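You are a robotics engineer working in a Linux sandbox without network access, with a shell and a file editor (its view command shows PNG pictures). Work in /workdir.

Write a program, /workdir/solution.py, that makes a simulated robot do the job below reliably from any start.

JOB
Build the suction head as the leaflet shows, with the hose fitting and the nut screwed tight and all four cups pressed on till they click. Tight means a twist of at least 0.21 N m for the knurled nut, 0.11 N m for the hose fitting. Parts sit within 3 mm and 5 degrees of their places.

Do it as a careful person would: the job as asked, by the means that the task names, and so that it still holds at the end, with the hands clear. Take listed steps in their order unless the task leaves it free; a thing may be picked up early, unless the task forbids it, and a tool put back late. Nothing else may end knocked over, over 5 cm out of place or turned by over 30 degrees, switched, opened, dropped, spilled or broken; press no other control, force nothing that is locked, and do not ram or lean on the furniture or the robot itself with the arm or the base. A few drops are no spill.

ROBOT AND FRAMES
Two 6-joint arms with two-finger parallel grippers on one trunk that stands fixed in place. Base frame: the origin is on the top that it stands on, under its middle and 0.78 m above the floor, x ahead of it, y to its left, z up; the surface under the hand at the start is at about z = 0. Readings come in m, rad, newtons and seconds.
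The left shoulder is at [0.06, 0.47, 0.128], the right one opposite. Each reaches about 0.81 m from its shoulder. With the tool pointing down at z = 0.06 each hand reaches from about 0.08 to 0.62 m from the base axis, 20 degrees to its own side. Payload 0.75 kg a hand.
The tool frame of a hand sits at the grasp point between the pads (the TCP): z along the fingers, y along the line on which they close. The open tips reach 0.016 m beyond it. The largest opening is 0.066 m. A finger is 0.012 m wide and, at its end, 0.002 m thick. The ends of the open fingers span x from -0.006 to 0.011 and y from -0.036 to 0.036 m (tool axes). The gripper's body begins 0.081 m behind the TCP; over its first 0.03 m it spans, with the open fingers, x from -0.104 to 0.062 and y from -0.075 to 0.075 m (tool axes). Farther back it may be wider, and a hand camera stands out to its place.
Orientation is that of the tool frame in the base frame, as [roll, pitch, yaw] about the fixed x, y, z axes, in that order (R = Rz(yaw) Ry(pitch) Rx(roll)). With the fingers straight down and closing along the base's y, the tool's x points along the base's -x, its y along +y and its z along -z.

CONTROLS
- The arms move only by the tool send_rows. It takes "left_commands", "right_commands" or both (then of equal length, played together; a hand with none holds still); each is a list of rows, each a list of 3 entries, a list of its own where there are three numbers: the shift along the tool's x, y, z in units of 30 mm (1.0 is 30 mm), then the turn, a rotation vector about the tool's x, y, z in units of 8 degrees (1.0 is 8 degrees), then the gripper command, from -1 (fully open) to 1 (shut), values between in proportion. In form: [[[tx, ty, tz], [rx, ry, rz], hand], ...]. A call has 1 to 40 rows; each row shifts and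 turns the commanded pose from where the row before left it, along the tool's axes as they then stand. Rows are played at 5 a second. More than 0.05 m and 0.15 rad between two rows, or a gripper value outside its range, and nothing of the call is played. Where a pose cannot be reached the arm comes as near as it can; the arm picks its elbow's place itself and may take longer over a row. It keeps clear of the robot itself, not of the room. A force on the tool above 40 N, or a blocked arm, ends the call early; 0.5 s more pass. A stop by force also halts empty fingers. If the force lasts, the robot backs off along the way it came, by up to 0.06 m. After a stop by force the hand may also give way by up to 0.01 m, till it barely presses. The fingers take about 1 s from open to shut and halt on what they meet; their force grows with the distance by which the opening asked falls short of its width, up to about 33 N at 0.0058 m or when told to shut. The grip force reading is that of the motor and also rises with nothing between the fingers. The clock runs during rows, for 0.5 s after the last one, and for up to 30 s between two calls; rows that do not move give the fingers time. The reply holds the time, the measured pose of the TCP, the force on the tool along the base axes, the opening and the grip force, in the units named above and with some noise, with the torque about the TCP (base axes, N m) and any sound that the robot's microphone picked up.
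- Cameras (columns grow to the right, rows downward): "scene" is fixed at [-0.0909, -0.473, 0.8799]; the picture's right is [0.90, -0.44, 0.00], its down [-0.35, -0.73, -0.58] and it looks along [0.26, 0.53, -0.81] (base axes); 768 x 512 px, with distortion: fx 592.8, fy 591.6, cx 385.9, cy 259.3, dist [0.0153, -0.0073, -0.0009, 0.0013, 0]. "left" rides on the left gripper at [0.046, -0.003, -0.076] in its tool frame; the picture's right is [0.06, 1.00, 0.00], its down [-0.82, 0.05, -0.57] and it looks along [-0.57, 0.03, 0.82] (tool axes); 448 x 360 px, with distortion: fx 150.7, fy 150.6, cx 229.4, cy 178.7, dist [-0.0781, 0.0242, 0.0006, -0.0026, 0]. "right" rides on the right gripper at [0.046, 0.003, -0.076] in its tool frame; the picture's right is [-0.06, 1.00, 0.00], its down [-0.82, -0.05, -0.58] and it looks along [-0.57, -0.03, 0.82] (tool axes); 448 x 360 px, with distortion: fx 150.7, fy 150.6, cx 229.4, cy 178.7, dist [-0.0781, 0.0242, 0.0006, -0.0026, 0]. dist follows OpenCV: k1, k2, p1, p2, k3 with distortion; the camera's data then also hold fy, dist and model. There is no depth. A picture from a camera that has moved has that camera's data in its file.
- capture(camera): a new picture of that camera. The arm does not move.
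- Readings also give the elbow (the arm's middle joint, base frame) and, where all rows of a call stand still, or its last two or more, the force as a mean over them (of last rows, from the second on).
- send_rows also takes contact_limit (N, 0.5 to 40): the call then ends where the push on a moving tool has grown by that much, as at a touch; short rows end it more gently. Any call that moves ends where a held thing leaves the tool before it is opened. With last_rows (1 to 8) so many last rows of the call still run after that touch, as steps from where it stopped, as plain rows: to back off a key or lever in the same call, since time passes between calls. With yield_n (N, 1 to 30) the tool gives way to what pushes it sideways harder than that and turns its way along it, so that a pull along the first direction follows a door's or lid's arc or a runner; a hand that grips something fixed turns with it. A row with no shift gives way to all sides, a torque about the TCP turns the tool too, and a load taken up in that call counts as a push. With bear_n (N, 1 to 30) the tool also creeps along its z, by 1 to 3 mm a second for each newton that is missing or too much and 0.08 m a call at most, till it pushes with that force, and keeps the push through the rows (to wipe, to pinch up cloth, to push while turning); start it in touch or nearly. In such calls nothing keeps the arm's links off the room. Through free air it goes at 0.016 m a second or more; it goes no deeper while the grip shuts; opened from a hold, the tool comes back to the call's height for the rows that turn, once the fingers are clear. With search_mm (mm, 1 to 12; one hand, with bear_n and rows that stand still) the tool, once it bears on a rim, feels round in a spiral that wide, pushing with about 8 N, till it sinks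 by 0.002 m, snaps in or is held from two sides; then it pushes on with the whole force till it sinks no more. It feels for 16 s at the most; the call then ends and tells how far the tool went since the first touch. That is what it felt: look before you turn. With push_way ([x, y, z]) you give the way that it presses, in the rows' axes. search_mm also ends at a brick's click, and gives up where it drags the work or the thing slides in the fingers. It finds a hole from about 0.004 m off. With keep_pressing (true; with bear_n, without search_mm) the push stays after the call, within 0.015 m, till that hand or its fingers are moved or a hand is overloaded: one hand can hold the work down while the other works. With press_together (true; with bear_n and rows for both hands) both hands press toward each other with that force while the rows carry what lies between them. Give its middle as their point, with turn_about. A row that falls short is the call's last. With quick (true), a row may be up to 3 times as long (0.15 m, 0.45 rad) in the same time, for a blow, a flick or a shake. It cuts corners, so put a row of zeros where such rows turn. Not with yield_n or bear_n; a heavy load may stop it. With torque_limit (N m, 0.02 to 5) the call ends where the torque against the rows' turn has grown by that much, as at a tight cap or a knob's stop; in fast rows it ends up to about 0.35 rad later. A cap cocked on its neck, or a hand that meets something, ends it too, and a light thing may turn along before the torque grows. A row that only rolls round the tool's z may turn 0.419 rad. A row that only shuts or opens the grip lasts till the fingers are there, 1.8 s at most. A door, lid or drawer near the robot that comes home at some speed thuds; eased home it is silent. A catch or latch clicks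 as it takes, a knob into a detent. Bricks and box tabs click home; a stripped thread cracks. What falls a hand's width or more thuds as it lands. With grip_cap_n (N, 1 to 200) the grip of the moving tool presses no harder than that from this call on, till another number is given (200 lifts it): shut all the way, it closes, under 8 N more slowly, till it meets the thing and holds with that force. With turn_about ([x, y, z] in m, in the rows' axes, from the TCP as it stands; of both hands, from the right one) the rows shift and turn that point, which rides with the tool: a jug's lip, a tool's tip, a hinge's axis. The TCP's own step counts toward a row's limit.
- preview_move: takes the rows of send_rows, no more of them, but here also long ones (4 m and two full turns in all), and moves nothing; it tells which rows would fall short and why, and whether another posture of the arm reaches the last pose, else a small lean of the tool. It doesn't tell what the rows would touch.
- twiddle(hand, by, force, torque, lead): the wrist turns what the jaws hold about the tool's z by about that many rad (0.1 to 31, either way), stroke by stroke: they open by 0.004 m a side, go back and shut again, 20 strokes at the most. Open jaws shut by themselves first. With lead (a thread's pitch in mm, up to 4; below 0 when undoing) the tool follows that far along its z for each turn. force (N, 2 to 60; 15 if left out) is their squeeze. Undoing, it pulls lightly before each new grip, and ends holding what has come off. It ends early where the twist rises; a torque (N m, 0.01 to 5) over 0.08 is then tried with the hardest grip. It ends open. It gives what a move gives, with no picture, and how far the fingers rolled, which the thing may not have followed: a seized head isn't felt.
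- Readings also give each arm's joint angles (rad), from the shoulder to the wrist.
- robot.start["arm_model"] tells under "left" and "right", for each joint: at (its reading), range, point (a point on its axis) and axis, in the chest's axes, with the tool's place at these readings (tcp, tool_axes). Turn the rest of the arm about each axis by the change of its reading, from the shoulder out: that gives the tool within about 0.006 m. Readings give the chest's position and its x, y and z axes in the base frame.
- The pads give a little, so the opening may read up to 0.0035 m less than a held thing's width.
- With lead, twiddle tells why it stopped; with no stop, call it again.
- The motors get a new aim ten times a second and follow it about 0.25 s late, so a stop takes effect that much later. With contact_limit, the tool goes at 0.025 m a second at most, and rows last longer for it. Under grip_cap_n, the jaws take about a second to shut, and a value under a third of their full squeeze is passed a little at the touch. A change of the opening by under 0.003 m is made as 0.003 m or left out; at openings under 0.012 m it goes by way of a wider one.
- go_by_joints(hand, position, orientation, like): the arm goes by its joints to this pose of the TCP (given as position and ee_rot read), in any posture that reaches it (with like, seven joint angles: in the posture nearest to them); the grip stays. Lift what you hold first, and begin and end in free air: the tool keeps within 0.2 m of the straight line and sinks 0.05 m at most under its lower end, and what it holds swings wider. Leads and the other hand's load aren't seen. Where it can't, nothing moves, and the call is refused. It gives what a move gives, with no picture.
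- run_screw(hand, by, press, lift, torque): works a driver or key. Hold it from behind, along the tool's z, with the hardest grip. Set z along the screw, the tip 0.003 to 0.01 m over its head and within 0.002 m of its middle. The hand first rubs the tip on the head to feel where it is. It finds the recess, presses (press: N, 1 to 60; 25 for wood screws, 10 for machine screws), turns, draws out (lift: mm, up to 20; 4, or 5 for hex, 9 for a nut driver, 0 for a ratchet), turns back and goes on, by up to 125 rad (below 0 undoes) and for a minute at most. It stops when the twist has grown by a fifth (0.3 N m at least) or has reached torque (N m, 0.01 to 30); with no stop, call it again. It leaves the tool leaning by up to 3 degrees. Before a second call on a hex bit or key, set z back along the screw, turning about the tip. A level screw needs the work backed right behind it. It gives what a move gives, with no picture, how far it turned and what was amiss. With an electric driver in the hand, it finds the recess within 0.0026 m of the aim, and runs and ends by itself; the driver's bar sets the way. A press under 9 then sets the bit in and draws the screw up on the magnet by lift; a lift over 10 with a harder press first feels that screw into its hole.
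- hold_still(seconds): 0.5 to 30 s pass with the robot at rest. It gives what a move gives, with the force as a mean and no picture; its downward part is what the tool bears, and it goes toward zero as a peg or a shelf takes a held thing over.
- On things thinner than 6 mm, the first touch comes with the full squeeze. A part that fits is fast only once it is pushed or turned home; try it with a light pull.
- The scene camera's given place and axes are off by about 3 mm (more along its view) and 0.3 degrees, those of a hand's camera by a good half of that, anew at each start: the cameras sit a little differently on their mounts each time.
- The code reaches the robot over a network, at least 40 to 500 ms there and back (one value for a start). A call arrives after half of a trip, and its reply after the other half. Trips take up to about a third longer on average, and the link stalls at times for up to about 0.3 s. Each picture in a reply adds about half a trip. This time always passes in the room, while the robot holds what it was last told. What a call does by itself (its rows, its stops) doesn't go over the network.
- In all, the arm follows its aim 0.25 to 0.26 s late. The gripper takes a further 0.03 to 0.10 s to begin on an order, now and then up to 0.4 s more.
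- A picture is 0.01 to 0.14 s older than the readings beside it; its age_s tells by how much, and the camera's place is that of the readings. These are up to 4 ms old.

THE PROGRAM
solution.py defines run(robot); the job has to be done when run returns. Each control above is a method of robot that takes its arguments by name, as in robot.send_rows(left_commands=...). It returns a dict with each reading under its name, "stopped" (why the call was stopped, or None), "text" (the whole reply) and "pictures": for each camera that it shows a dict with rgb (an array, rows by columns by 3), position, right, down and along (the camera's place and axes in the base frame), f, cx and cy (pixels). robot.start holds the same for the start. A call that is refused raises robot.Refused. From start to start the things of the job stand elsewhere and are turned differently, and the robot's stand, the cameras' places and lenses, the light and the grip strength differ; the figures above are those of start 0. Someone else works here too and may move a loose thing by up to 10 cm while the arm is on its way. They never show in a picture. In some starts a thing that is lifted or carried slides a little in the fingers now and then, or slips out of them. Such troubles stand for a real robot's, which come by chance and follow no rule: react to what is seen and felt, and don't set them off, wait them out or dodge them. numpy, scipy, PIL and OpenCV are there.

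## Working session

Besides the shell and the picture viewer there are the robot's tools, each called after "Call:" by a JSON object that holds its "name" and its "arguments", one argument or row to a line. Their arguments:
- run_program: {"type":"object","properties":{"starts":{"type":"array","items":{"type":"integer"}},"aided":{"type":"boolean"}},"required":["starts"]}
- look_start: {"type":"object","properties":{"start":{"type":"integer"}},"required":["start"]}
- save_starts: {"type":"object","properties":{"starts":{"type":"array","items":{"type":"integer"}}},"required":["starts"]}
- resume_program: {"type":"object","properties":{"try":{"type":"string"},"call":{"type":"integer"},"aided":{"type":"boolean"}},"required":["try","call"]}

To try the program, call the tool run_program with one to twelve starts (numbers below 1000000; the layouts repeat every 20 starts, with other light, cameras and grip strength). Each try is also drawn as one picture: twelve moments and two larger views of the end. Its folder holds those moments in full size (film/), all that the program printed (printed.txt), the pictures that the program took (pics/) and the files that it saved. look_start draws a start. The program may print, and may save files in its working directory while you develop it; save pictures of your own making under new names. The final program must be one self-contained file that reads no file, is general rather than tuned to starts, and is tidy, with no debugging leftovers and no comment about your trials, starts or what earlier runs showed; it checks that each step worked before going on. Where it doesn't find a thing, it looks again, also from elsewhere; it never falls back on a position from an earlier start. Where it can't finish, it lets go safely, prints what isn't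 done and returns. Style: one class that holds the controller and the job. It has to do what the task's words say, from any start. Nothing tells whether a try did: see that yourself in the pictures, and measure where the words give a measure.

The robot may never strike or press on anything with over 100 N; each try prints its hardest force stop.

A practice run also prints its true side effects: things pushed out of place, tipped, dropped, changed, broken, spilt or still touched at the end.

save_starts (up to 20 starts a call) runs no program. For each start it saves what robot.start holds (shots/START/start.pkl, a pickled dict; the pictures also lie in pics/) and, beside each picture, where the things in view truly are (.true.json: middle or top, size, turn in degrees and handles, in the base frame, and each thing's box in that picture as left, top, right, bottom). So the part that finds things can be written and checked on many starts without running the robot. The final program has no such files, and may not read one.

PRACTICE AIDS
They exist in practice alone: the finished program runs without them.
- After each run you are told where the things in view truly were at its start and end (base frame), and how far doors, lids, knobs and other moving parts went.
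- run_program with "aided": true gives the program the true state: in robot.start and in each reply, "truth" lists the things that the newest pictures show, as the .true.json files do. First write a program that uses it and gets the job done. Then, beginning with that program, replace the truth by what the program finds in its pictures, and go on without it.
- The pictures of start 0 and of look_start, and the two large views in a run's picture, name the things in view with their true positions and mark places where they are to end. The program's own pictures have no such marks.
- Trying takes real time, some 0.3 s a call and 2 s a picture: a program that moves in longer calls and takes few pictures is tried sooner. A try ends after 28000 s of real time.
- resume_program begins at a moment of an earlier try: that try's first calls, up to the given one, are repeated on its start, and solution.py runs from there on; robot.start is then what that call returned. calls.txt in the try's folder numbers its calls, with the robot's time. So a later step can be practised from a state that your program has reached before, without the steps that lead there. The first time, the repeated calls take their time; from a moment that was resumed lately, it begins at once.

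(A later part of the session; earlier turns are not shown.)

```bash
cd /workdir; cat src/d_move.py src/e_look.py
```

```text
    # ------------------------------------------------------------ moving

    def reading_for(self, arm, T):
        """The pose that the arm reads when its tool truly is at T."""
        goal = T
        for _ in range(3):
            q = inverse(arm, goal)
            if np.isnan(q).any():
                raise RuntimeError(f'a pose is out of reach of the {arm.name} arm')
            goal = moved(goal, step_to(T, self.true_tool(arm, q, goal)))
        return goal

    def command_for(self, arm, q, push=0.0):
        """The pose to command for the soft arm to come to rest at joint angles, pushing down with a force."""
        T, axes, points = forward(arm, q)
        torque = gravity(arm, q) + push * np.cross(axes, T[:3, 3] - points) @ EZ
        return forward(arm, q - SOFTNESS * torque)[0]

    def sync(self, arm):
        """Sets the commanded pose to where the arm is, after a call that left it unknown."""
        T = self.command_for(arm, arm.q)
        self.read(self.robot.go_by_joints(
            hand=arm.name, position=T[:3, 3].tolist(), orientation=Rotation.from_matrix(T[:3, :3]).as_euler('xyz').tolist(),
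            like=np.insert(arm.q * arm.signs, 2, 0).tolist()))
        arm.command, arm.synced = T, True

    def rebase(self, arm):
        arm.command, arm.synced = arm.base, False

    def send(self, arm, commands, **options):
        """Plays commanded poses as rows. Gives the last reply."""
        rows = []
        for goal in commands:
            step = step_to(goal, arm.command)
            rolls = norm(np.cross(step[:3], arm.command[:3, 2])) < 1e-8
            parts = 1 + int(max(norm(step[:3]) / (0.415 if rolls else 0.145), norm(step[3:]) / 0.048))
            for _ in range(parts):
                R = arm.command[:3, :3]
                rows.append([(step[3:] @ R / parts / 0.03).tolist(), (step[:3] @ R / parts / (8 * DEG)).round(7).tolist(),
                             float(np.clip(1 - 2 * arm.asked / OPEN, -1, 1))])
                arm.command = moved(arm.command, step / parts)
        for first in range(0, len(rows), 40):
            reply = self.read(self.robot.send_rows(**{arm.name + '_commands': rows[first:first + 40]}, **options))
            reply['cut'] = bool(reply['stopped']) or any('out of reach' in key for key in reply)
            if reply['cut'] or 'bear_n' in options:
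                self.rebase(arm)
                break
        if arm.held is not None and arm.gap < arm.held.how.gaps[0] - 2 * MM:
            thing, arm.held = arm.held, None
            self.lose(thing)
            raise RuntimeError(f'the {thing.kind} slipped out of the fingers')
        return reply

    def nudge(self, arm, step, rows=5, **options):
        """Turns and shifts the commanded pose evenly, along the base's axes."""
        start = arm.command
        return self.send(arm, [moved(start, step * min(k / rows, 1)) for k in range(1, rows + 2)], **options)

    def glide(self, arm, T, rows=5, **options):
        """Moves the tool straight to a true pose."""
        q = inverse(arm, self.reading_for(arm, T))
        return self.nudge(arm, step_to(moved(self.command_for(arm, q), arm.offset), arm.command), rows, **options)

    def push(self, arm, force, rows=5):
        """Pushes down with about that force on what the tool touches."""
        return self.nudge(arm, step_to(moved(self.command_for(arm, arm.q, force), arm.offset), arm.command), rows)

    def roll(self, arm, turn, pace, sink=0.0, **options):
        """Turns the tool about its own axis, by pace radians a row, after a step along that axis."""
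        angles = np.linspace(0, turn, 2 + int(abs(turn) / pace))
        return self.send(arm, [arm.command @ pose(rot(EZ * a), EZ * sink) for a in angles], **options)

    def approach(self, arm, goal, heights):
        """Comes down to heights (mm) over the pose that goal() gives; each stage makes up for the last one's error."""
        for height in heights:
            T = shifted(goal(), EZ * height * MM)
            if self.glide(arm, T)['cut']:
                raise RuntimeError(f'the {arm.name} hand met something')
            error = step_to(T, self.where(arm))
            if error[5] < -9 * MM:
                raise RuntimeError(f'something is under the {arm.name} hand')
            arm.offset = np.clip(arm.offset + 0.6 * error, -spread(2, 12), spread(2, 12))
        return error

    def rise(self, arm, height):
        return self.nudge(arm, np.r_[0, 0, 0, EZ * (height + 8 * MM)], 5)

    def straight(self, arm, start, goal, pace):
        """Joint angles along the straight line between two read poses, pace metres apart."""
        step = step_to(goal, start)
        count = 1 + int(max(norm(step[3:]) / pace, norm(step[:3]) / 0.1))
        path = inverse(arm, np.array([moved(start, step * k / count) for k in range(1, count + 1)]))
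        if np.isnan(path).any():
            raise RuntimeError(f'a path is out of reach of the {arm.name} arm')
        return list(path)

    def clearance(self, poses, points, ignore=(), radii=0.0):
        """For each pose, how far the points that ride on it stay from the table and from all things."""
        world = apply(poses, points)
        result = (world[..., 2] - radii).min(-1) if self.board not in ignore else np.ones(len(poses))
        for thing in self.things:
            if thing not in ignore and (thing.parent is None or thing.parent.kind != 'arm'):
                T = self.where(thing)
                near = distance(thing.shape, apply(inv(T), poses[:, :3, 3]), 0) < norm(points).max() + 0.06
                if near.any():
                    gaps = distance(thing.shape, apply(inv(T), world[near]), 0.02 + np.max(radii)) - radii
                    result[near] = np.minimum(result[near], gaps.min(-1))
        return result

    def hand_clearance(self, poses, gap, ignore=()):
        points = hand_points(gap)
        wrist = np.outer([-165, -200], EZ) * MM
        radii = np.r_[np.where(points[:, 2] < -0.08, 3 * MM, 0), 0.04, 0.04]
        return self.clearance(poses, np.vstack([points, wrist]), ignore, radii)

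    def comfort(self, arm, poses):
        """Joint angles of poses, and how far inside the arm's range they are, in radians."""
        q = inverse(arm, poses)
        margins = np.concatenate([q - arm.limits[:, 0], arm.limits[:, 1] - q, q[..., 4:5] - STRAIGHT_WRIST,
                                  q[..., 2:3] - arm.bend - 0.3], -1)
        return q, np.nan_to_num(margins.min(-1), nan=-1)

    def travel(self, arm, T):
        """Moves through free air to a true pose, by the joints, over and around what is in the way."""
        if not arm.synced:
            self.sync(arm)
        arm.parked = False
        start, goal = arm.base, self.reading_for(arm, T)
        best = None
        for height, inward in ((0, 0), (0.08, 0), (0.12, 0), (0.16, 0.04), (0.2, 0.1), (0.24, 0.18)):
            ends = [shifted(E, EZ * max(0, height - E[2, 3]) + inward * unit((arm.shoulder - E[:3, 3]) * [1, 0.5, 0]))
                    for E in (start, goal)]
            try:
                path = [arm.q] + self.straight(arm, start, ends[0], 0.025)
                down = [inverse(arm, ends[1])] + self.straight(arm, ends[1], goal, 0.02)
            except RuntimeError:
                continue
            fine = np.linspace(path[-1], down[0], 200)
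            poses = forward(arm, fine)[0]
            turn = norm(np.diff(poses[:, :3, :3], axis=0).reshape(-1, 9)) / np.sqrt(2)
            rows = np.r_[0, np.cumsum(np.maximum(norm(np.diff(poses[:, :3, 3], axis=0)) / 0.04, turn / 0.13))]
            middle = fine[np.searchsorted(rows, np.linspace(0, rows[-1], int(rows[-1]) + 2)[1:-1])]
            path = np.array(path + list(middle) + down)
            path = path[np.r_[abs(np.diff(path, axis=0)).max(1) > 1e-6, True]]
            dense = np.vstack([np.linspace(a, b, 3, endpoint=False) for a, b in zip(path, path[1:])] + [path[-1:]])
            poses = forward(arm, dense)[0] @ inv(arm.base) @ self.where(arm)
            room = self.hand_clearance(poses, max(arm.gap, arm.asked))
            if arm.held is not None:
                load = apply(self.between(arm, arm.held), arm.held.shape.skin)
                room = np.minimum(room, self.clearance(poses, load))
            from_ends = np.minimum(*(norm(poses[:, :3, 3] - E[:3, 3]) for E in (poses[0], poses[-1])))
            merit = (room - np.minimum(0.018, min(room[0], room[-1]) - 0.003 + 0.3 * from_ends)).min()
            if best is None or merit > best[0]:
                best = merit, path
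            if merit >= 0:
                break
        if best is None or best[0] < -0.01:
            raise RuntimeError(f'no free way for the {arm.name} arm')
        arm.offset = DESCENT
        if self.send(arm, [self.command_for(arm, q) for q in [*best[1][1:], best[1][-1]]])['cut']:
            raise RuntimeError(f'the {arm.name} arm was stopped on its way')

    def park(self, arm):
        if not arm.parked:
            self.travel(arm, pose(rot(-np.sign(arm.shoulder[1]) * 0.3 * EZ) @ DOWN, arm.shoulder + [0.2, 0, 0.11]))
            arm.parked = True

    def make_way(self, arm):
        self.park(self.arms[arm is self.arms[0]])

    def set_jaws(self, arm, gap, **options):
        """Opens or shuts the fingers while the arm stands still. Gives the opening that they reach."""
        arm.asked = gap
        self.send(arm, [arm.command] * 2, **options)
        return arm.gap

    # ------------------------------------------------------------ looking

    def observe(self, camera, view=None):
        """Takes a picture and fits the large things to it, leaving out those that it doesn't show in their places."""
        view = view or self.snap(camera)
        arm = camera.parent
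        if arm is not None and arm.held is None and camera.checks < 3:
            before = self.x.copy(), self.P
            (_, share), = self.fit(Record(**{**vars(view), 'clear': view.free, 'maps': {}}), [arm.fingers])
            if share > 0.7:
                camera.checks += 1
            else:
                self.x, self.P = before
        things = [thing for thing in self.slabs if not thing.lost]
        view.scores = dict.fromkeys(self.slabs, (0, 0.0))
        while things:
            before = self.x.copy(), self.P
            scores = self.fit(view, things)
            view.scores.update(zip(things, scores))
            misfit = [(0.55 - share) * min(count, 60) for count, share in scores]
            if max(misfit) <= 0:
                break
            self.x, self.P = before
            things.pop(np.argmax(misfit))
        view.eye = self.between(self.board, camera)
        self.take_white(view)
        view.maps = {}
        self.note('   seen', *[f'{t.kind} {count}:{share:.2f}' for t, (count, share) in view.scores.items()])
        return view

    def check(self, arm, *things):
        """Takes a picture, and fails where it shows that one of the things is not where it should be."""
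        view = self.observe(arm.camera)
        for thing in things:
            if thing in self.parts:
                patches = self.patches([view], thing.kind, self.colour_spot(thing), [thing])
                _, share, T = self.match(patches, thing.shape, self.where(thing), spread(1, 1.2), (1.5, 1, 0, 0))
                size = sum(self.evidence(patch, thing.shape, T, T[None], 0)[1] for patch in patches)
                self.note('   shows', thing.kind, round(size), round(share, 2), step_to(T, self.where(thing))[3:] * 1000)
                if size > 60 and share < 0.12:
                    raise RuntimeError(f'the {thing.kind} is not where it was')
            elif not self.confirm(view, thing):
                raise RuntimeError(f'the {thing.kind} is not where it was')
        return view

    def confirm(self, view, thing):
        """Whether a picture allows that a large thing is at its place, or near it."""
        count, share = view.scores[thing]
        if count < 30 or share > 0.5:
            return True
        before = self.x.copy(), self.P.copy()
        self.loosen(thing, spread([3, 3, 3], [6, 6, 3]) if thing.parent.kind == 'arm' else spread([0.5, 0.5, 3], [6, 6, 0.5]))
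        (count, share), = self.fit(view, [thing])
        self.note('   refit', thing.kind, count, share)
        if share < 0.65:
            self.x, self.P = before
        return share >= 0.65

    def viewpoint(self, arm, point, side, ignore):
        """The best tool pose for a close look at a point; side sets the camera off to one side."""
        yaw, tilt, span = (a.ravel() for a in np.meshgrid(np.arange(-180, 180, 15) * DEG, np.arange(-10, 41, 10) * DEG,
                                                           [0.125, 0.15, 0.18, 0.23]))
        poses = np.tile(np.eye(4), (len(yaw), 1, 1))
        R = poses[:, :3, :3] = turns(2, yaw) @ DOWN @ turns(1, -tilt)
        eyes = point - span[:, None] * (R @ unit(np.array([-0.1, side, 1])))
        poses[:, :3, 3] = eyes - R @ arm.camera.base[:3, 3]
        q, comfort = self.comfort(arm, poses)
        merit = np.minimum(comfort, 0.25) - 4 * span - 0.3 * abs(tilt) - 0.15 * abs(q - arm.q).max(1)
        for thing in self.things:
            if thing not in ignore:
                back = inv(self.where(thing))
                merit -= 0.5 * hides(thing.shape, apply(back, point), apply(back, eyes), 3 * MM)
        for k in np.argsort(-np.where(comfort > 0.1, merit, -9))[:150]:
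            if comfort[k] > 0.1 and self.hand_clearance(poses[k:k + 1], OPEN)[0] > 0.015:
                return poses[k]
        raise RuntimeError('a place cannot be looked at')

    def nearest_arm(self, thing):
        return min(self.arms, key=lambda arm: norm(arm.shoulder - self.where(thing)[:3, 3]))

    def close_looks(self, arm, point, ignore):
        views = []
        self.make_way(arm)
        arm.asked = OPEN
        for side in (-0.35, 0.35):
            self.travel(arm, self.viewpoint(arm, point, side, ignore))
            views.append(self.observe(arm.camera))
        return views

    def survey(self, attempt):
        """Pictures of the whole work area from all cameras; each attempt takes them from other places."""
        for arm in self.arms:
            arm.asked = OPEN
            self.park(arm)
        views = [self.overview()]
        middle = 0 if self.board.lost else self.where(self.board)[1, 3]
        for arm in self.arms:
            side = np.sign(arm.shoulder[1])
            for x, y, z, yaw, tilt in SURVEY:
                T = pose(rot(EZ * side * (yaw - 30 * (attempt % 3)) * DEG) @ DOWN @ rot(-EY * tilt * DEG),
                         [x, side * (y + 0.05 * (attempt % 2)) + middle, z + 0.015 * (attempt % 3)])
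                if self.comfort(arm, T)[1] > 0.06 and self.hand_clearance(T[None], OPEN)[0] > 0.01:
                    self.travel(arm, T)
                    views.append(self.observe(arm.camera, self.seek_slabs(self.snap(arm.camera))))
            self.park(arm)
        return views

    def overview(self):
        return self.observe(self.scene, self.seek_slabs(self.snap(self.scene)))

    def seek_slabs(self, view):
        """Searches a picture for the large things that are lost."""
        for thing, heights, sigma in ((self.board, [6], spread([0.05, 0.05, 1], [6, 6, 0.1])),
                                      (self.gasket, [17], spread([0.1, 0.1, 2], [6, 6, 0.2])),
                                      (self.plate, [22], spread([0.1, 0.1, 2], [6, 6, 0.2])),
                                      (self.block, [37], spread([3, 3, 2], [6, 6, 3]))):
            if thing.lost and (thing is self.board or not self.board.lost):
                if thing.misses and thing in (self.gasket, self.plate):
                    heights, sigma = np.array([6, 14, 30]) + thing.shape.high[2] / MM, spread([5, 5, 3], 6)
                merit = self.find_slab(view, thing, np.array(heights) * MM, sigma)
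                self.note('seek', thing.kind, view.camera.name, merit, self.where(thing)[:3, 3] * 1000)
                if thing is not self.board:
                    self.loosen(thing, spread(0.3, 1.0))
        return view

    def search(self, views, kind):
        """Looks in pictures for the lost parts of a kind; places where they proved not to be come last."""
        lost = [part for part in self.parts if part.kind == kind and part.lost]
        known = [t for t in self.things if t.kind in ('backdrop', 'trunk', 'foot') or t in self.parts and not t.lost]
        known += dict(nut=self.slabs[1:], fitting=[self.gasket]).get(kind, [])
        misses = [place for part in lost for place in part.misses]
        found = []
        for point, strength in self.spots(views, kind, known)[:len(lost) + (1 if kind in ('stem', 'cup') else 4)] if lost else ():
            merit, share, T = self.fit_part(views, kind, point, lost)
            self.note('spot', kind, point * 1000, round(strength, 2), round(merit), round(share, 2), round(angle(T[:3, 2], EZ) / DEG))
            if share * strength ** 0.3 > 0.1:
                found.append((share * strength ** 0.3 * 0.3 ** sum(norm(T[:3, 3] - miss) < 0.015 for miss in misses), T))
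        for _, T in sorted(found, key=lambda item: -item[0]):
            taken = [part for part in self.parts if not part.lost
                     and distance(part.shape, apply(inv(self.where(part)) @ T, SHAPES[kind].skin)).min() < -2 * MM]
            if lost and not taken:
                part = lost.pop()
                part.parent, part.base, part.lost = self.board, inv(self.where(self.board)) @ T, False

    def colour_spot(self, part):
        form = part.shape.coloured
        return apply(self.where(part), (form.low + form.high) / 2)

    def inspect(self, thing):
        """Takes two close looks at a loose thing and corrects its pose. Tells whether it is there."""
        arm = self.nearest_arm(thing)
        if thing in self.slabs:
            self.loosen(thing, spread([0.3, 0.3, 1], [2, 2, 0.3]))
            views = self.close_looks(arm, self.where(thing)[:3, 3], [thing])
            return self.confirm(views[-1], thing) and max(view.scores[thing][0] for view in views) > 30
        views = self.close_looks(arm, self.colour_spot(thing), [thing])
        merit, share, T = self.fit_part(views, thing.kind, self.colour_spot(thing), [thing], self.where(thing))
        self.note('inspect', thing.kind, round(merit), round(share, 2), T[:3, 3] * 1000, step_to(T, self.where(thing))[3:] * 1000, round(angle(T[:3, 2], EZ) / DEG))
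        thing.base = inv(self.where(thing.parent)) @ T
        return share > 0.24 - 0.03 * len(thing.misses)

    def locate(self, thing):
        """Makes sure of where a loose thing is; if it is not there, searches for it from more and more places."""
        for attempt in range(5):
            if not thing.lost:
                if self.inspect(thing):
                    return
                thing.misses.append(self.where(thing)[:3, 3])
                self.lose(thing)
            views = self.survey(attempt)
            if thing in self.parts:
                self.search(views, thing.kind)
        raise RuntimeError(f'the {thing.kind} was not found')

    def note(self, *words):
        pass
```

```bash
cd /workdir; cat src/f_plan.py
```

```text
    # ------------------------------------------------------------ planning grasps

    def grips(self, thing, tilts):
        """Tool poses in a thing's frame, by tilt against its axis and by turn about it."""
        tilt, spin = np.meshgrid(tilts, np.arange(0, 360, 180 if thing in self.slabs else 10) * DEG, indexing='ij')
        poses = np.tile(np.eye(4), tilt.shape + (1, 1))
        R = poses[..., :3, :3] = turns(2, spin) @ DOWN @ turns(1, -tilt)
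        poses[..., :3, 3] = thing.how.height * EZ - R @ (PAD if len(tilts) > 1 else PAD * EZ)
        if thing in self.slabs:
            poses[..., 0, 3] += (thing.shape.low[0] + thing.shape.high[0]) / 2
            poses[..., 2, 3] = thing.how.height - (R[..., 2, :] @ hand_points(0).T).min(-1)
        return poses

    def rate(self, arm, poses, gap, ignore, lift=0.0):
        """The merit of tool poses for taking or leaving a thing; below -5 where they can't be used."""
        flat = poses.reshape(-1, 4, 4)
        up = pose(0 * DOWN, EZ) * [[1], [1], [1], [0]]
        q, comfort = self.comfort(arm, flat)
        comfort = np.minimum(comfort, self.comfort(arm, flat + 0.05 * up)[1])
        merit = np.full(len(flat), -9.0)
        good = np.flatnonzero((comfort > 0.06) & (flat[:, 2, 2] < -0.4))
        if len(good):
            good = good[self.hand_clearance(flat[good] + lift * up, gap, ignore) > 0.3 * MM]
        if len(good):
            room = np.min([self.hand_clearance(flat[good] + height * up, gap, ignore) for height in (0.006, 0.024)], 0)
            merit[good] = (np.minimum(room, 0.008) / 0.008 + 2 * np.minimum(comfort[good], 0.3) - 9 * (room < 1.5 * MM)
                           - 0.8 * (1 + flat[good, 2, 2]) - 0.04 * abs(q[good, 5]) - 0.05 * abs(q[good, 3]))
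        return merit.reshape(poses.shape[:-2])

    def plan(self, thing, goals, tilts, arms=None):
        """The best way to take a thing and to set it at one of the goals with the same grip."""
        grips, flat = self.grips(thing, tilts), thing in self.slabs
        best = Record(merit=-4)
        for arm in arms or self.arms:
            take = self.rate(arm, self.where(thing) @ grips, thing.how.opening, [thing], 3 * MM * flat)
            if thing is self.fitting:
                take -= 0.3 * (np.arange(36) % 6 != 3)
            rows = np.flatnonzero(take.max(1) > -5)
            for goal in goals if len(rows) else ():
                leave = self.rate(arm, goal @ grips[rows], thing.how.opening, [thing], 3 * MM * flat)
                if flat:
                    leave = np.maximum(leave, leave[:, ::-1]) if thing is not self.block else leave
                    merit = (take[rows] + leave).max(1) - 2 * abs(tilts[rows])
                else:
                    merit = take[rows].max(1) + leave.max(1) - 0.5 * abs(tilts[rows])
                k = merit.argmax()
                if merit[k] > best.merit:
                    best = Record(merit=merit[k], arm=arm, tilt=tilts[rows[k]], goal=goal, grips=grips[rows[k]],
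                                  take=take[rows[k]], leave=leave[k])
        if best.merit <= -4:
            return None
        if thing is self.block:
            best.grip = best.grips[(best.take + best.leave).argmax()]
        else:
            best.grip = best.grips[best.take.argmax()]
            leave = self.rate(best.arm, best.goal @ best.grips, thing.how.opening, [thing], 3 * MM * flat)
            best.goal = best.goal @ best.grips[leave.argmax()] @ inv(best.grip)
        return best

    def free_spots(self, part, near, avoid=()):
        """Upright poses on the board with room round them, the nearest to a point first."""
        xs, ys = np.meshgrid(np.arange(-0.105, 0.11, 0.015), np.arange(-0.3, 0.31, 0.015))
        poses = np.array([self.where(self.board) @ pose(p=[x, y, self.board_top]) for x, y in zip(xs.ravel(), ys.ravel())])
        points = np.vstack([ring(0, 0, z, r, 12)[:, :3] for z, r in ((7, 14), (7, 28), (18, 28))])
        poses = poses[self.clearance(poses, points, [part]) > 5 * MM]
        for T in avoid:
            poses = poses[distance(self.block.shape, apply(inv(T), poses[:, :3, 3]), 0.1) > 0.04]
        chosen = []
        for T in poses[np.argsort(norm(poses[:, :3, 3] - near))]:
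            if all(norm(T[:3, 3] - other[:3, 3]) > 0.04 for other in chosen):
                chosen.append(T)
        return chosen

    def roll_range(self, arm, part):
        """The lowest and highest angle of the last joint to which the open hand can roll without touching anything."""
        angles = np.arange(-2.7, 2.71, 0.1)
        poses = np.array([shifted(self.where(arm), -EZ * 2 * MM) @ pose(rot(EZ * (a - arm.q[5]))) for a in angles])
        blocked = angles[self.hand_clearance(poses, part.how.opening, [part, self.block, self.plate]) < 5 * MM]
        return max(blocked[blocked < arm.q[5]] + 0.1, default=-2.7), min(blocked[blocked > arm.q[5]] - 0.1, default=2.7)

    # ------------------------------------------------------------ taking and leaving

    def reach_round(self, arm, thing, grip):
        """Brings the open fingers down round a thing, making sure on the way that it is still there."""
        def goal():
            return self.where(thing) @ grip

        self.make_way(arm)
        arm.asked = thing.how.opening
        self.travel(arm, shifted(goal(), EZ * 0.04))
        self.check(arm, thing)
        self.approach(arm, goal, (24, 14))
        self.check(arm, thing)
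        error = self.approach(arm, goal, (7, 3, 0))
        self.note('reach', thing.kind, arm.name, 'error', error * 1000)

    def shut(self, arm, thing):
        gap = self.set_jaws(arm, 0, grip_cap_n=thing.how.squeeze)
        if not thing.how.gaps[0] < gap < thing.how.gaps[1]:
            raise RuntimeError(f'the {thing.kind} is not in the fingers ({gap})')

    def take(self, arm, thing, grip):
        self.reach_round(arm, thing, grip)
        self.shut(arm, thing)
        thing.home = self.where(thing)
        self.hand_over(thing, arm)
        arm.held, T = thing, thing.base
        centre = apply(T, thing.how.height * EZ)
        turn = swing(T[:3, 1], T[:3, 1] * EY) if thing in self.slabs else swing(T[:3, 2], T[:3, 2] * [1, 0, 1])
        thing.base = pose(turn, centre * [1, 0, 1]) @ shifted(T, -centre)
        self.note('take', thing.kind, 'gap', arm.gap, 'centred by', centre[1] * 1000)
        self.view_load(arm)
        self.rise(arm, 0.04)

    def view_load(self, arm, *others):
        """Looks how the held thing lies in the fingers."""
        thing = arm.held
        if thing in self.slabs:
            self.loosen(thing, spread([0.3, 1.5, 0.3], [1.5, 0.2, 1.5]))
            view = self.check(arm, thing, *others)
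            T = self.between(arm, thing)
            self.note('   load', thing.kind, T[:3, 3] * 1000, T[:2, 2] / DEG)
            return view
        view = self.check(arm, *others)
        R, T = self.where(arm)[:3, :3], self.where(thing)
        root = np.kron(np.eye(2), R) * spread([0, 4, 0], [2.5, 0.3, 2.5])
        patches = self.patches([view], thing.kind, self.colour_spot(thing), [thing])
        _, share, found = self.match(patches, thing.shape, T, root, (2, 1.5, 1, 0, 0, 0))
        step = step_to(found, T)
        self.note('   load', thing.kind, round(share, 2), 'turn %.1f' % (step[:3] @ R[:, 1] / DEG), step[3:] @ R * 1000)
        return view

    def line_up(self, arm, base, seat, entry):
        """Brings the held thing to just above a pose in another thing's frame. Gives what yields the tool's goal."""
        def goal():
            return self.where(base) @ seat @ inv(self.between(arm, arm.held))

        over = shifted(goal(), EZ * (entry + 0.022))
        if arm.held in self.slabs and base is self.block:
            side = self.where(base)[:3, 1] * np.sign(self.where(base)[:3, 1] @ (arm.shoulder - over[:3, 3]))
            self.travel(arm, shifted(over, 0.045 * side))
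            self.view_load(arm, base)
        self.travel(arm, over)
        self.view_load(arm, base)
        self.approach(arm, goal, entry / MM + np.array([14, 8]))
        self.view_load(arm, base)
        for _ in range(3):
            self.approach(arm, goal, entry / MM + np.array([4.5, 2]))
            miss = step_to(self.where(base) @ seat, self.where(arm.held))
            self.note('line up', arm.held.kind, miss[:3] / DEG, miss[3:] * 1000 + [0, 0, entry * 1000])
            if norm(miss[3:5]) < 1.0 * MM or base is self.board:
                break
            self.glide(arm, shifted(goal(), EZ * (entry + 0.022)))
            self.approach(arm, goal, entry / MM + np.array([14, 8]))
        return goal

    def sink(self, arm, goal, depth):
        """Lowers the held thing to a height over its goal, shaking it gently where it sticks. Gives the height left."""
        def height():
            return (self.where(arm) - goal())[2, 3]

        shakes = 0
        while height() > depth + 1.5 * MM and shakes < 3:
            before = height()
            self.glide(arm, shifted(goal(), EZ * max(before - 6 * MM, depth - 2 * MM)))
            if before - height() < 0.8 * MM:
                shakes += 1
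                radii = (1.5 + 1.5 * shakes) * MM * np.minimum(np.sin(np.linspace(0, np.pi, 20)) * 3, 1)
                self.send(arm, [shifted(arm.command, r * rot(EZ * k * 0.75)[0]) for k, r in enumerate(radii)])
                self.note('shake', shakes, 'from', before * 1000, 'to', height() * 1000, self.between(self.block, arm.held)[:3, 3] * 1000)
        self.note('sunk', arm.held.kind, height() * 1000)
        return height()

    def release(self, arm, parent):
        thing = arm.held
        self.push(arm, 0, 2)
        self.hand_over(thing, parent)
        arm.held = None
        self.set_jaws(arm, thing.how.opening)
        self.rise(arm, 0.04)

    def set_down(self, arm, T):
        """Sets the held thing down on the board."""
        goal = self.line_up(arm, self.board, inv(self.where(self.board)) @ T, 0)
        self.glide(arm, shifted(goal(), -EZ * 2 * MM))
        thing = arm.held
        self.release(arm, self.board)
        if thing in self.slabs:
            self.loosen(thing, spread(1, 2))

    def move(self, thing, goals, tilts=TILTS):
        """Takes a thing to the first of some places on the board that it can be taken to. Tells whether it could."""
        for first in range(0, len(goals), 4):
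            way = self.plan(thing, goals[first:first + 4], tilts)
            if way:
                self.note('move', thing.kind, way.arm.name, way.merit, way.tilt / DEG, way.goal[:3, 3] * 1000)
                self.take(way.arm, thing, way.grip)
                self.set_down(way.arm, way.goal)
                return True
        return False

    def stand_up(self, part, near, avoid=()):
        """Stands a part upright at a free place; one that is upside down is first laid on its side."""
        spots = self.free_spots(part, near, avoid)[:16]
        if not self.move(part, spots):
            lying = [self.dropped(part.shape, T @ pose(rot(EZ * yaw * DEG) @ rot(EY * 90 * DEG)), [part])
                     for T in spots[:3] for yaw in range(0, 360, 45)]
            if not self.move(part, lying):
                raise RuntimeError(f'the {part.kind} cannot be taken')
```

```bash
cd /workdir; cat src/g_job.py
```

```text
    # ------------------------------------------------------------ the steps of the leaflet

    def block_suits(self, T):
        """Whether the block would lie level and firm at a pose, with both arms able to work on it."""
        corners = apply(inv(self.where(self.board)) @ T, np.array([(x, y, 0) for x in (-95, 130) for y in (-18, 18)]) * MM)
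        return (angle(T[:3, 2], EZ) < 1.5 * DEG and (abs(corners[:, :2]) < self.board.shape.high[:2]).all()
                and all(self.plan(thing, [T @ pose(p=EZ * thing.how.seat)], TILTS[8:17]) for thing in (self.gasket, self.plate)))

    def block_places(self):
        """Poses for the block on the board, the best first, each with the loose parts that are in its way."""
        B = self.where(self.board)
        poses = np.array([B @ pose(rot(EZ * yaw * DEG), [x, y - B[1, 3], self.board_top - self.block.shape.low[2]])
                          for x in np.arange(-0.095, 0.011, 0.015) for y in np.arange(-0.1, 0.07, 0.015)
                          for yaw in (-100, -90, -80, 80, 90, 100)])
        poses = poses[self.clearance(poses, self.block.shape.skin + 10 * MM * EZ, self.parts + [self.block]) > 7 * MM]
        places = []
        for T in poses:
            in_way = [part for part in self.parts if not part.lost and part.seat is None
                      and distance(self.block.shape, apply(inv(T) @ self.where(part), part.shape.skin), 0.1).min() < 0.012]
            reach = max(norm((T[:3, 3] - arm.shoulder)[:2]) for arm in self.arms)
            places.append((reach + 0.07 * len(in_way) + 0.02 * T[1, 0] + 0.1 * abs(T[0, 0]) + 2 * max(0, 0.2 - T[0, 3]), T, in_way))
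        return [place[1:] for place in sorted(places, key=lambda place: place[0])]

    def settle_block(self):
        """Moves the block to a level place between the arms, unless it lies at one."""
        for thing in (self.gasket, self.plate):
            if thing.lost:
                self.locate(thing)
        for _ in range(3):
            self.locate(self.block)
            self.note('block at', self.where(self.block)[:3, 3] * 1000, self.where(self.block)[:2, 2] / DEG)
            if self.block_suits(self.where(self.block)):
                return
            for T, in_way in self.block_places()[:40]:
                if self.plan(self.block, [T], TILTS[8:17]) and self.block_suits(T):
                    for part in in_way:
                        self.locate(part)
                        self.stand_up(part, self.where(part)[:3, 3], [T])
                    self.move(self.block, [T], TILTS[8:17])
                    break
        raise RuntimeError('the block has no good place')

    def fetch(self, thing, x):
        """Takes a thing in a grip with which it can be put on the block at x. Gives the arm and the thing's seat."""
        threaded = thing in (self.fitting, self.nut)
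        tilts = np.zeros(1) if threaded else TILTS[8:17] if thing in self.slabs else TILTS
        for _ in range(4):
            self.locate(thing)
            seat = self.where(self.block) @ pose(p=[x * MM, 0, thing.how.seat])
            upright = angle(self.where(thing)[:3, 2], EZ) < 8 * DEG
            way = self.plan(thing, [seat], tilts) if upright or thing.kind not in ('fitting', 'nut', 'cup') else None
            if way:
                self.note('fetch', thing.kind, way.arm.name, way.merit, way.tilt / DEG)
                seat = inv(self.where(self.block)) @ way.goal
                self.take(way.arm, thing, way.grip)
                return way.arm, seat
            if thing in self.slabs:
                break
            self.stand_up(thing, seat[:3, 3] if upright else (seat + self.where(thing))[:3, 3] / 2)
        raise RuntimeError(f'the {thing.kind} cannot be brought to its place')

    def mount(self, thing, x):
        """Puts a thing in its place on the block; one with a thread is only started on it."""
        arm, seat = self.fetch(thing, x)
        threaded = thing in (self.fitting, self.nut)
        depth = thing.how.start if threaded else 2 * MM * (thing is self.gasket)
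        goal = self.line_up(arm, self.block, seat, thing.how.entry)
        left = self.sink(arm, goal, depth) - depth
        if left > 2.2 * MM:
            raise RuntimeError(f'the {thing.kind} does not go on')
        if threaded:
            self.roll(arm, min(self.roll_range(arm, thing)[1] - arm.q[5], 2.5), 0.2, MM, torque_limit=0.1)
        self.release(arm, self.block)
        self.shaken(1)
        if thing in self.slabs:
            self.loosen(thing, spread(1, 2))
        else:
            turn = thing.base[:3, :3]
            thing.base = pose(swing(turn[:, 2], EZ) @ turn, seat[:3, 3] + depth * EZ)
        self.check(arm, thing)
        error = step_to(pose(p=seat[:3, 3]), self.between(self.block, thing))
        self.note('mounted', thing.kind, error[:2] / DEG, error[3:] * 1000)
        if thing in self.slabs and (norm(error[3:5]) > 3 * MM or abs(error[5]) > 2.5 * MM):
            raise RuntimeError(f'the {thing.kind} is not down')
        thing.seat = seat

    def shaken(self, amount):
        """The block and the board may have shifted a little."""
        self.loosen(self.block, amount * spread([0, 0, 0.6], [1.2, 1.2, 0]))
        self.loosen(self.board, amount * spread([0, 0, 0.05], [0.3, 0.3, 0]))

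    def tighten(self, part):
        """Runs a started part down its thread, stroke by stroke, and tightens it slowly with the block held down."""
        way = self.plan(part, [self.where(part)], np.zeros(1))
        if way is None:
            raise RuntimeError(f'the {part.kind} cannot be reached')
        arm, how, seated = way.arm, part.how, False
        self.reach_round(arm, part, shifted(way.grip, 1.5 * MM * EZ))
        lowest = self.where(arm)[2, 3] - (part.base - part.seat)[2, 3]
        low, high = self.roll_range(arm, part)
        total = 0
        for _ in range(30):
            self.roll(arm, -((arm.q[5] - low) // (60 * DEG)) * 60 * DEG, 0.41)
            self.shut(arm, part)
            start, room = arm.q[5], high - arm.q[5]
            if seated:
                self.push(arm, 12)
                reply = self.roll(arm, min(room, 0.95), 0.025, torque_limit=how.twist)
            else:
                sink = np.clip(self.where(arm)[2, 3] - lowest, 0, room * how.pitch / (2 * np.pi))
                reply = self.roll(arm, room, 0.14, sink, torque_limit=0.07)
            stopped = 'torque grew' in (reply['stopped'] or '')
            total += arm.q[5] - start
            self.note('stroke', seated, stopped, 'turned %.2f total %.2f twist %.2f' % (arm.q[5] - start, total, -arm.base[:3, 2] @ reply[arm.name + '_ft_torque']), 'gap', arm.gap, self.between(self.block, arm)[:3, 3] * 1000)
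            if seated and not reply['cut']:
                self.push(arm, 0, 2)
            self.set_jaws(arm, arm.gap + 12 * MM)
            if seated and stopped:
                break
            seated = stopped or seated and -arm.base[:3, 2] @ reply[arm.name + '_ft_torque'] > 0.15
        else:
            raise RuntimeError(f'the {part.kind} does not get tight')
        self.rise(arm, 0.04)
        part.base = pose(swing(self.between(self.block, arm)[:3, 2], -EZ) @ self.between(self.block, arm)[:3, :3] @ way.grip[:3, :3].T, part.seat[:3, 3])
        self.shaken(4)
        self.check(arm, self.block, part)

    def press(self, cup):
        """Presses a cup on with the shut fingers, harder and harder till it clicks."""
        top = pose(p=cup.shape.high[2] * EZ) @ np.array([pose(rot(EZ * a * DEG) @ DOWN) for a in range(0, 360, 30)]) @ pose(p=-FINGERTIP)
        merits = [self.rate(arm, self.where(cup) @ top, 0, [cup]) for arm in self.arms]
        side, spin = np.unravel_index(np.argmax(merits), np.shape(merits))
        arm = self.arms[side]
        self.make_way(arm)
        arm.asked = 30 * MM
        self.travel(arm, shifted(self.where(cup) @ top[spin], EZ * 0.03))
        self.check(arm, self.block, cup)
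        arm.asked = 0
        self.approach(arm, lambda: self.where(cup) @ top[spin], (18, 10, 5, 2))
        self.glide(arm, shifted(self.where(cup) @ top[spin], -EZ * 3 * MM))
        for force in range(14, 50, 5):
            self.sounds.clear()
            reply = self.push(arm, force, 3)
            self.note('press', force, reply[arm.name + '_force'], self.between(self.block, arm)[:3, 3] * 1000)
            if reply['cut'] or any('snap' in sound for sound in self.sounds):
                break
        clicked = any('snap' in sound for sound in self.sounds)
        self.push(arm, 0, 2)
        self.rise(arm, 0.03)
        self.shaken(1)
        if not clicked:
            raise RuntimeError('the cup does not click')

    def mount_next(self, kind, side):
        """Mounts the loose part of a kind that lies farthest to one side on the free place farthest to that side."""
        parts = [part for part in self.parts if part.kind == kind]
        free = [x for x in BORES if all(part.seat is None or abs(part.seat[0, 3] / MM - x) > 9 for part in parts)]
        part = max((part for part in parts if part.seat is None), key=lambda part: side * self.where(part)[1, 3] - 9 * part.lost)
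        self.mount(part, max(free, key=lambda x: side * x * self.where(self.block)[1, 0]))

    def find_all(self):
        for attempt in range(3):
            views = self.survey(attempt)
            if not any(thing.lost for thing in self.slabs):
                for kind in ('stem', 'cup', 'nut', 'fitting'):
                    self.search(views, kind)
                return
        raise RuntimeError('the board and the large parts were not found')

    def recover(self):
        """Puts down what a hand holds, lets go, and draws the hands back."""
        for arm in self.arms:
            if not arm.parked:
                thing = arm.held
                if thing is None:
                    self.set_jaws(arm, min(max(arm.gap + 12 * MM, arm.asked), OPEN))
                self.rise(arm, 0.05)
                if thing is not None:
                    self.shaken(4)
                    self.observe(arm.camera)
                    self.put_back(arm)
                self.park(arm)
        self.shaken(4)
        view = self.overview()
        if not self.block.lost and not self.confirm(view, self.block):
            self.lose(self.block)
            self.locate(self.block)

    def put_back(self, arm):
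        thing = arm.held
        spots = self.free_spots(thing, self.where(thing)[:3, 3]) if thing in self.parts else [thing.home]
        spins = np.array([pose(rot(EZ * a * DEG)) for a in range(0, 360, 10 if thing in self.parts else 360)])
        for T in spots:
            merit = self.rate(arm, T @ spins @ inv(self.between(arm, thing)), thing.how.opening, [thing], 3 * MM)
            if merit.max() > -5:
                return self.set_down(arm, T @ spins[merit.argmax()])
        raise RuntimeError(f'there is no place for the {thing.kind}')

    def steps(self):
        cups = [part for part in self.parts if part.kind == 'cup']
        return ([('find the parts', self.find_all), ('lay the block ready', self.settle_block),
                 ('put in the hose fitting', lambda: self.mount(self.fitting, PORT)),
                 ('tighten the hose fitting', lambda: self.tighten(self.fitting)),
                 ('lay on the gasket', lambda: self.mount(self.gasket, 0))]
                + [(f'put in stem {k + 1}', lambda: self.mount_next('stem', -1)) for k in range(4)]
                + [('lay on the clamp plate', lambda: self.mount(self.plate, 0)),
                   ('put on the nut', lambda: self.mount(self.nut, 0)), ('tighten the nut', lambda: self.tighten(self.nut))]
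                + [(f'put on cup {k + 1}', lambda: self.mount_next('cup', 1)) for k in range(4)]
                + [(f'press on cup {k + 1}', lambda k=k: self.press(sorted(cups, key=lambda cup: self.where(cup)[1, 3])[k])) for k in range(4)])

    def attempt(self, name, step):
        for attempt in range(5):
            try:
                if attempt:
                    self.recover()
                step()
                return True
            except (RuntimeError, self.robot.Refused) as trouble:
                self.note('TROUBLE', name, trouble)
        return False

    def run(self, first=0):
        steps = self.steps()
        for k, (name, step) in enumerate(steps):
            if k >= first:
                self.mark(k, name)
                if not self.attempt(name, step):
                    print('Not done:', ', '.join(name for name, _ in steps[k:]))
                    break
        else:
            print('The suction head is built.')
        self.attempt('draw back', self.recover)
```

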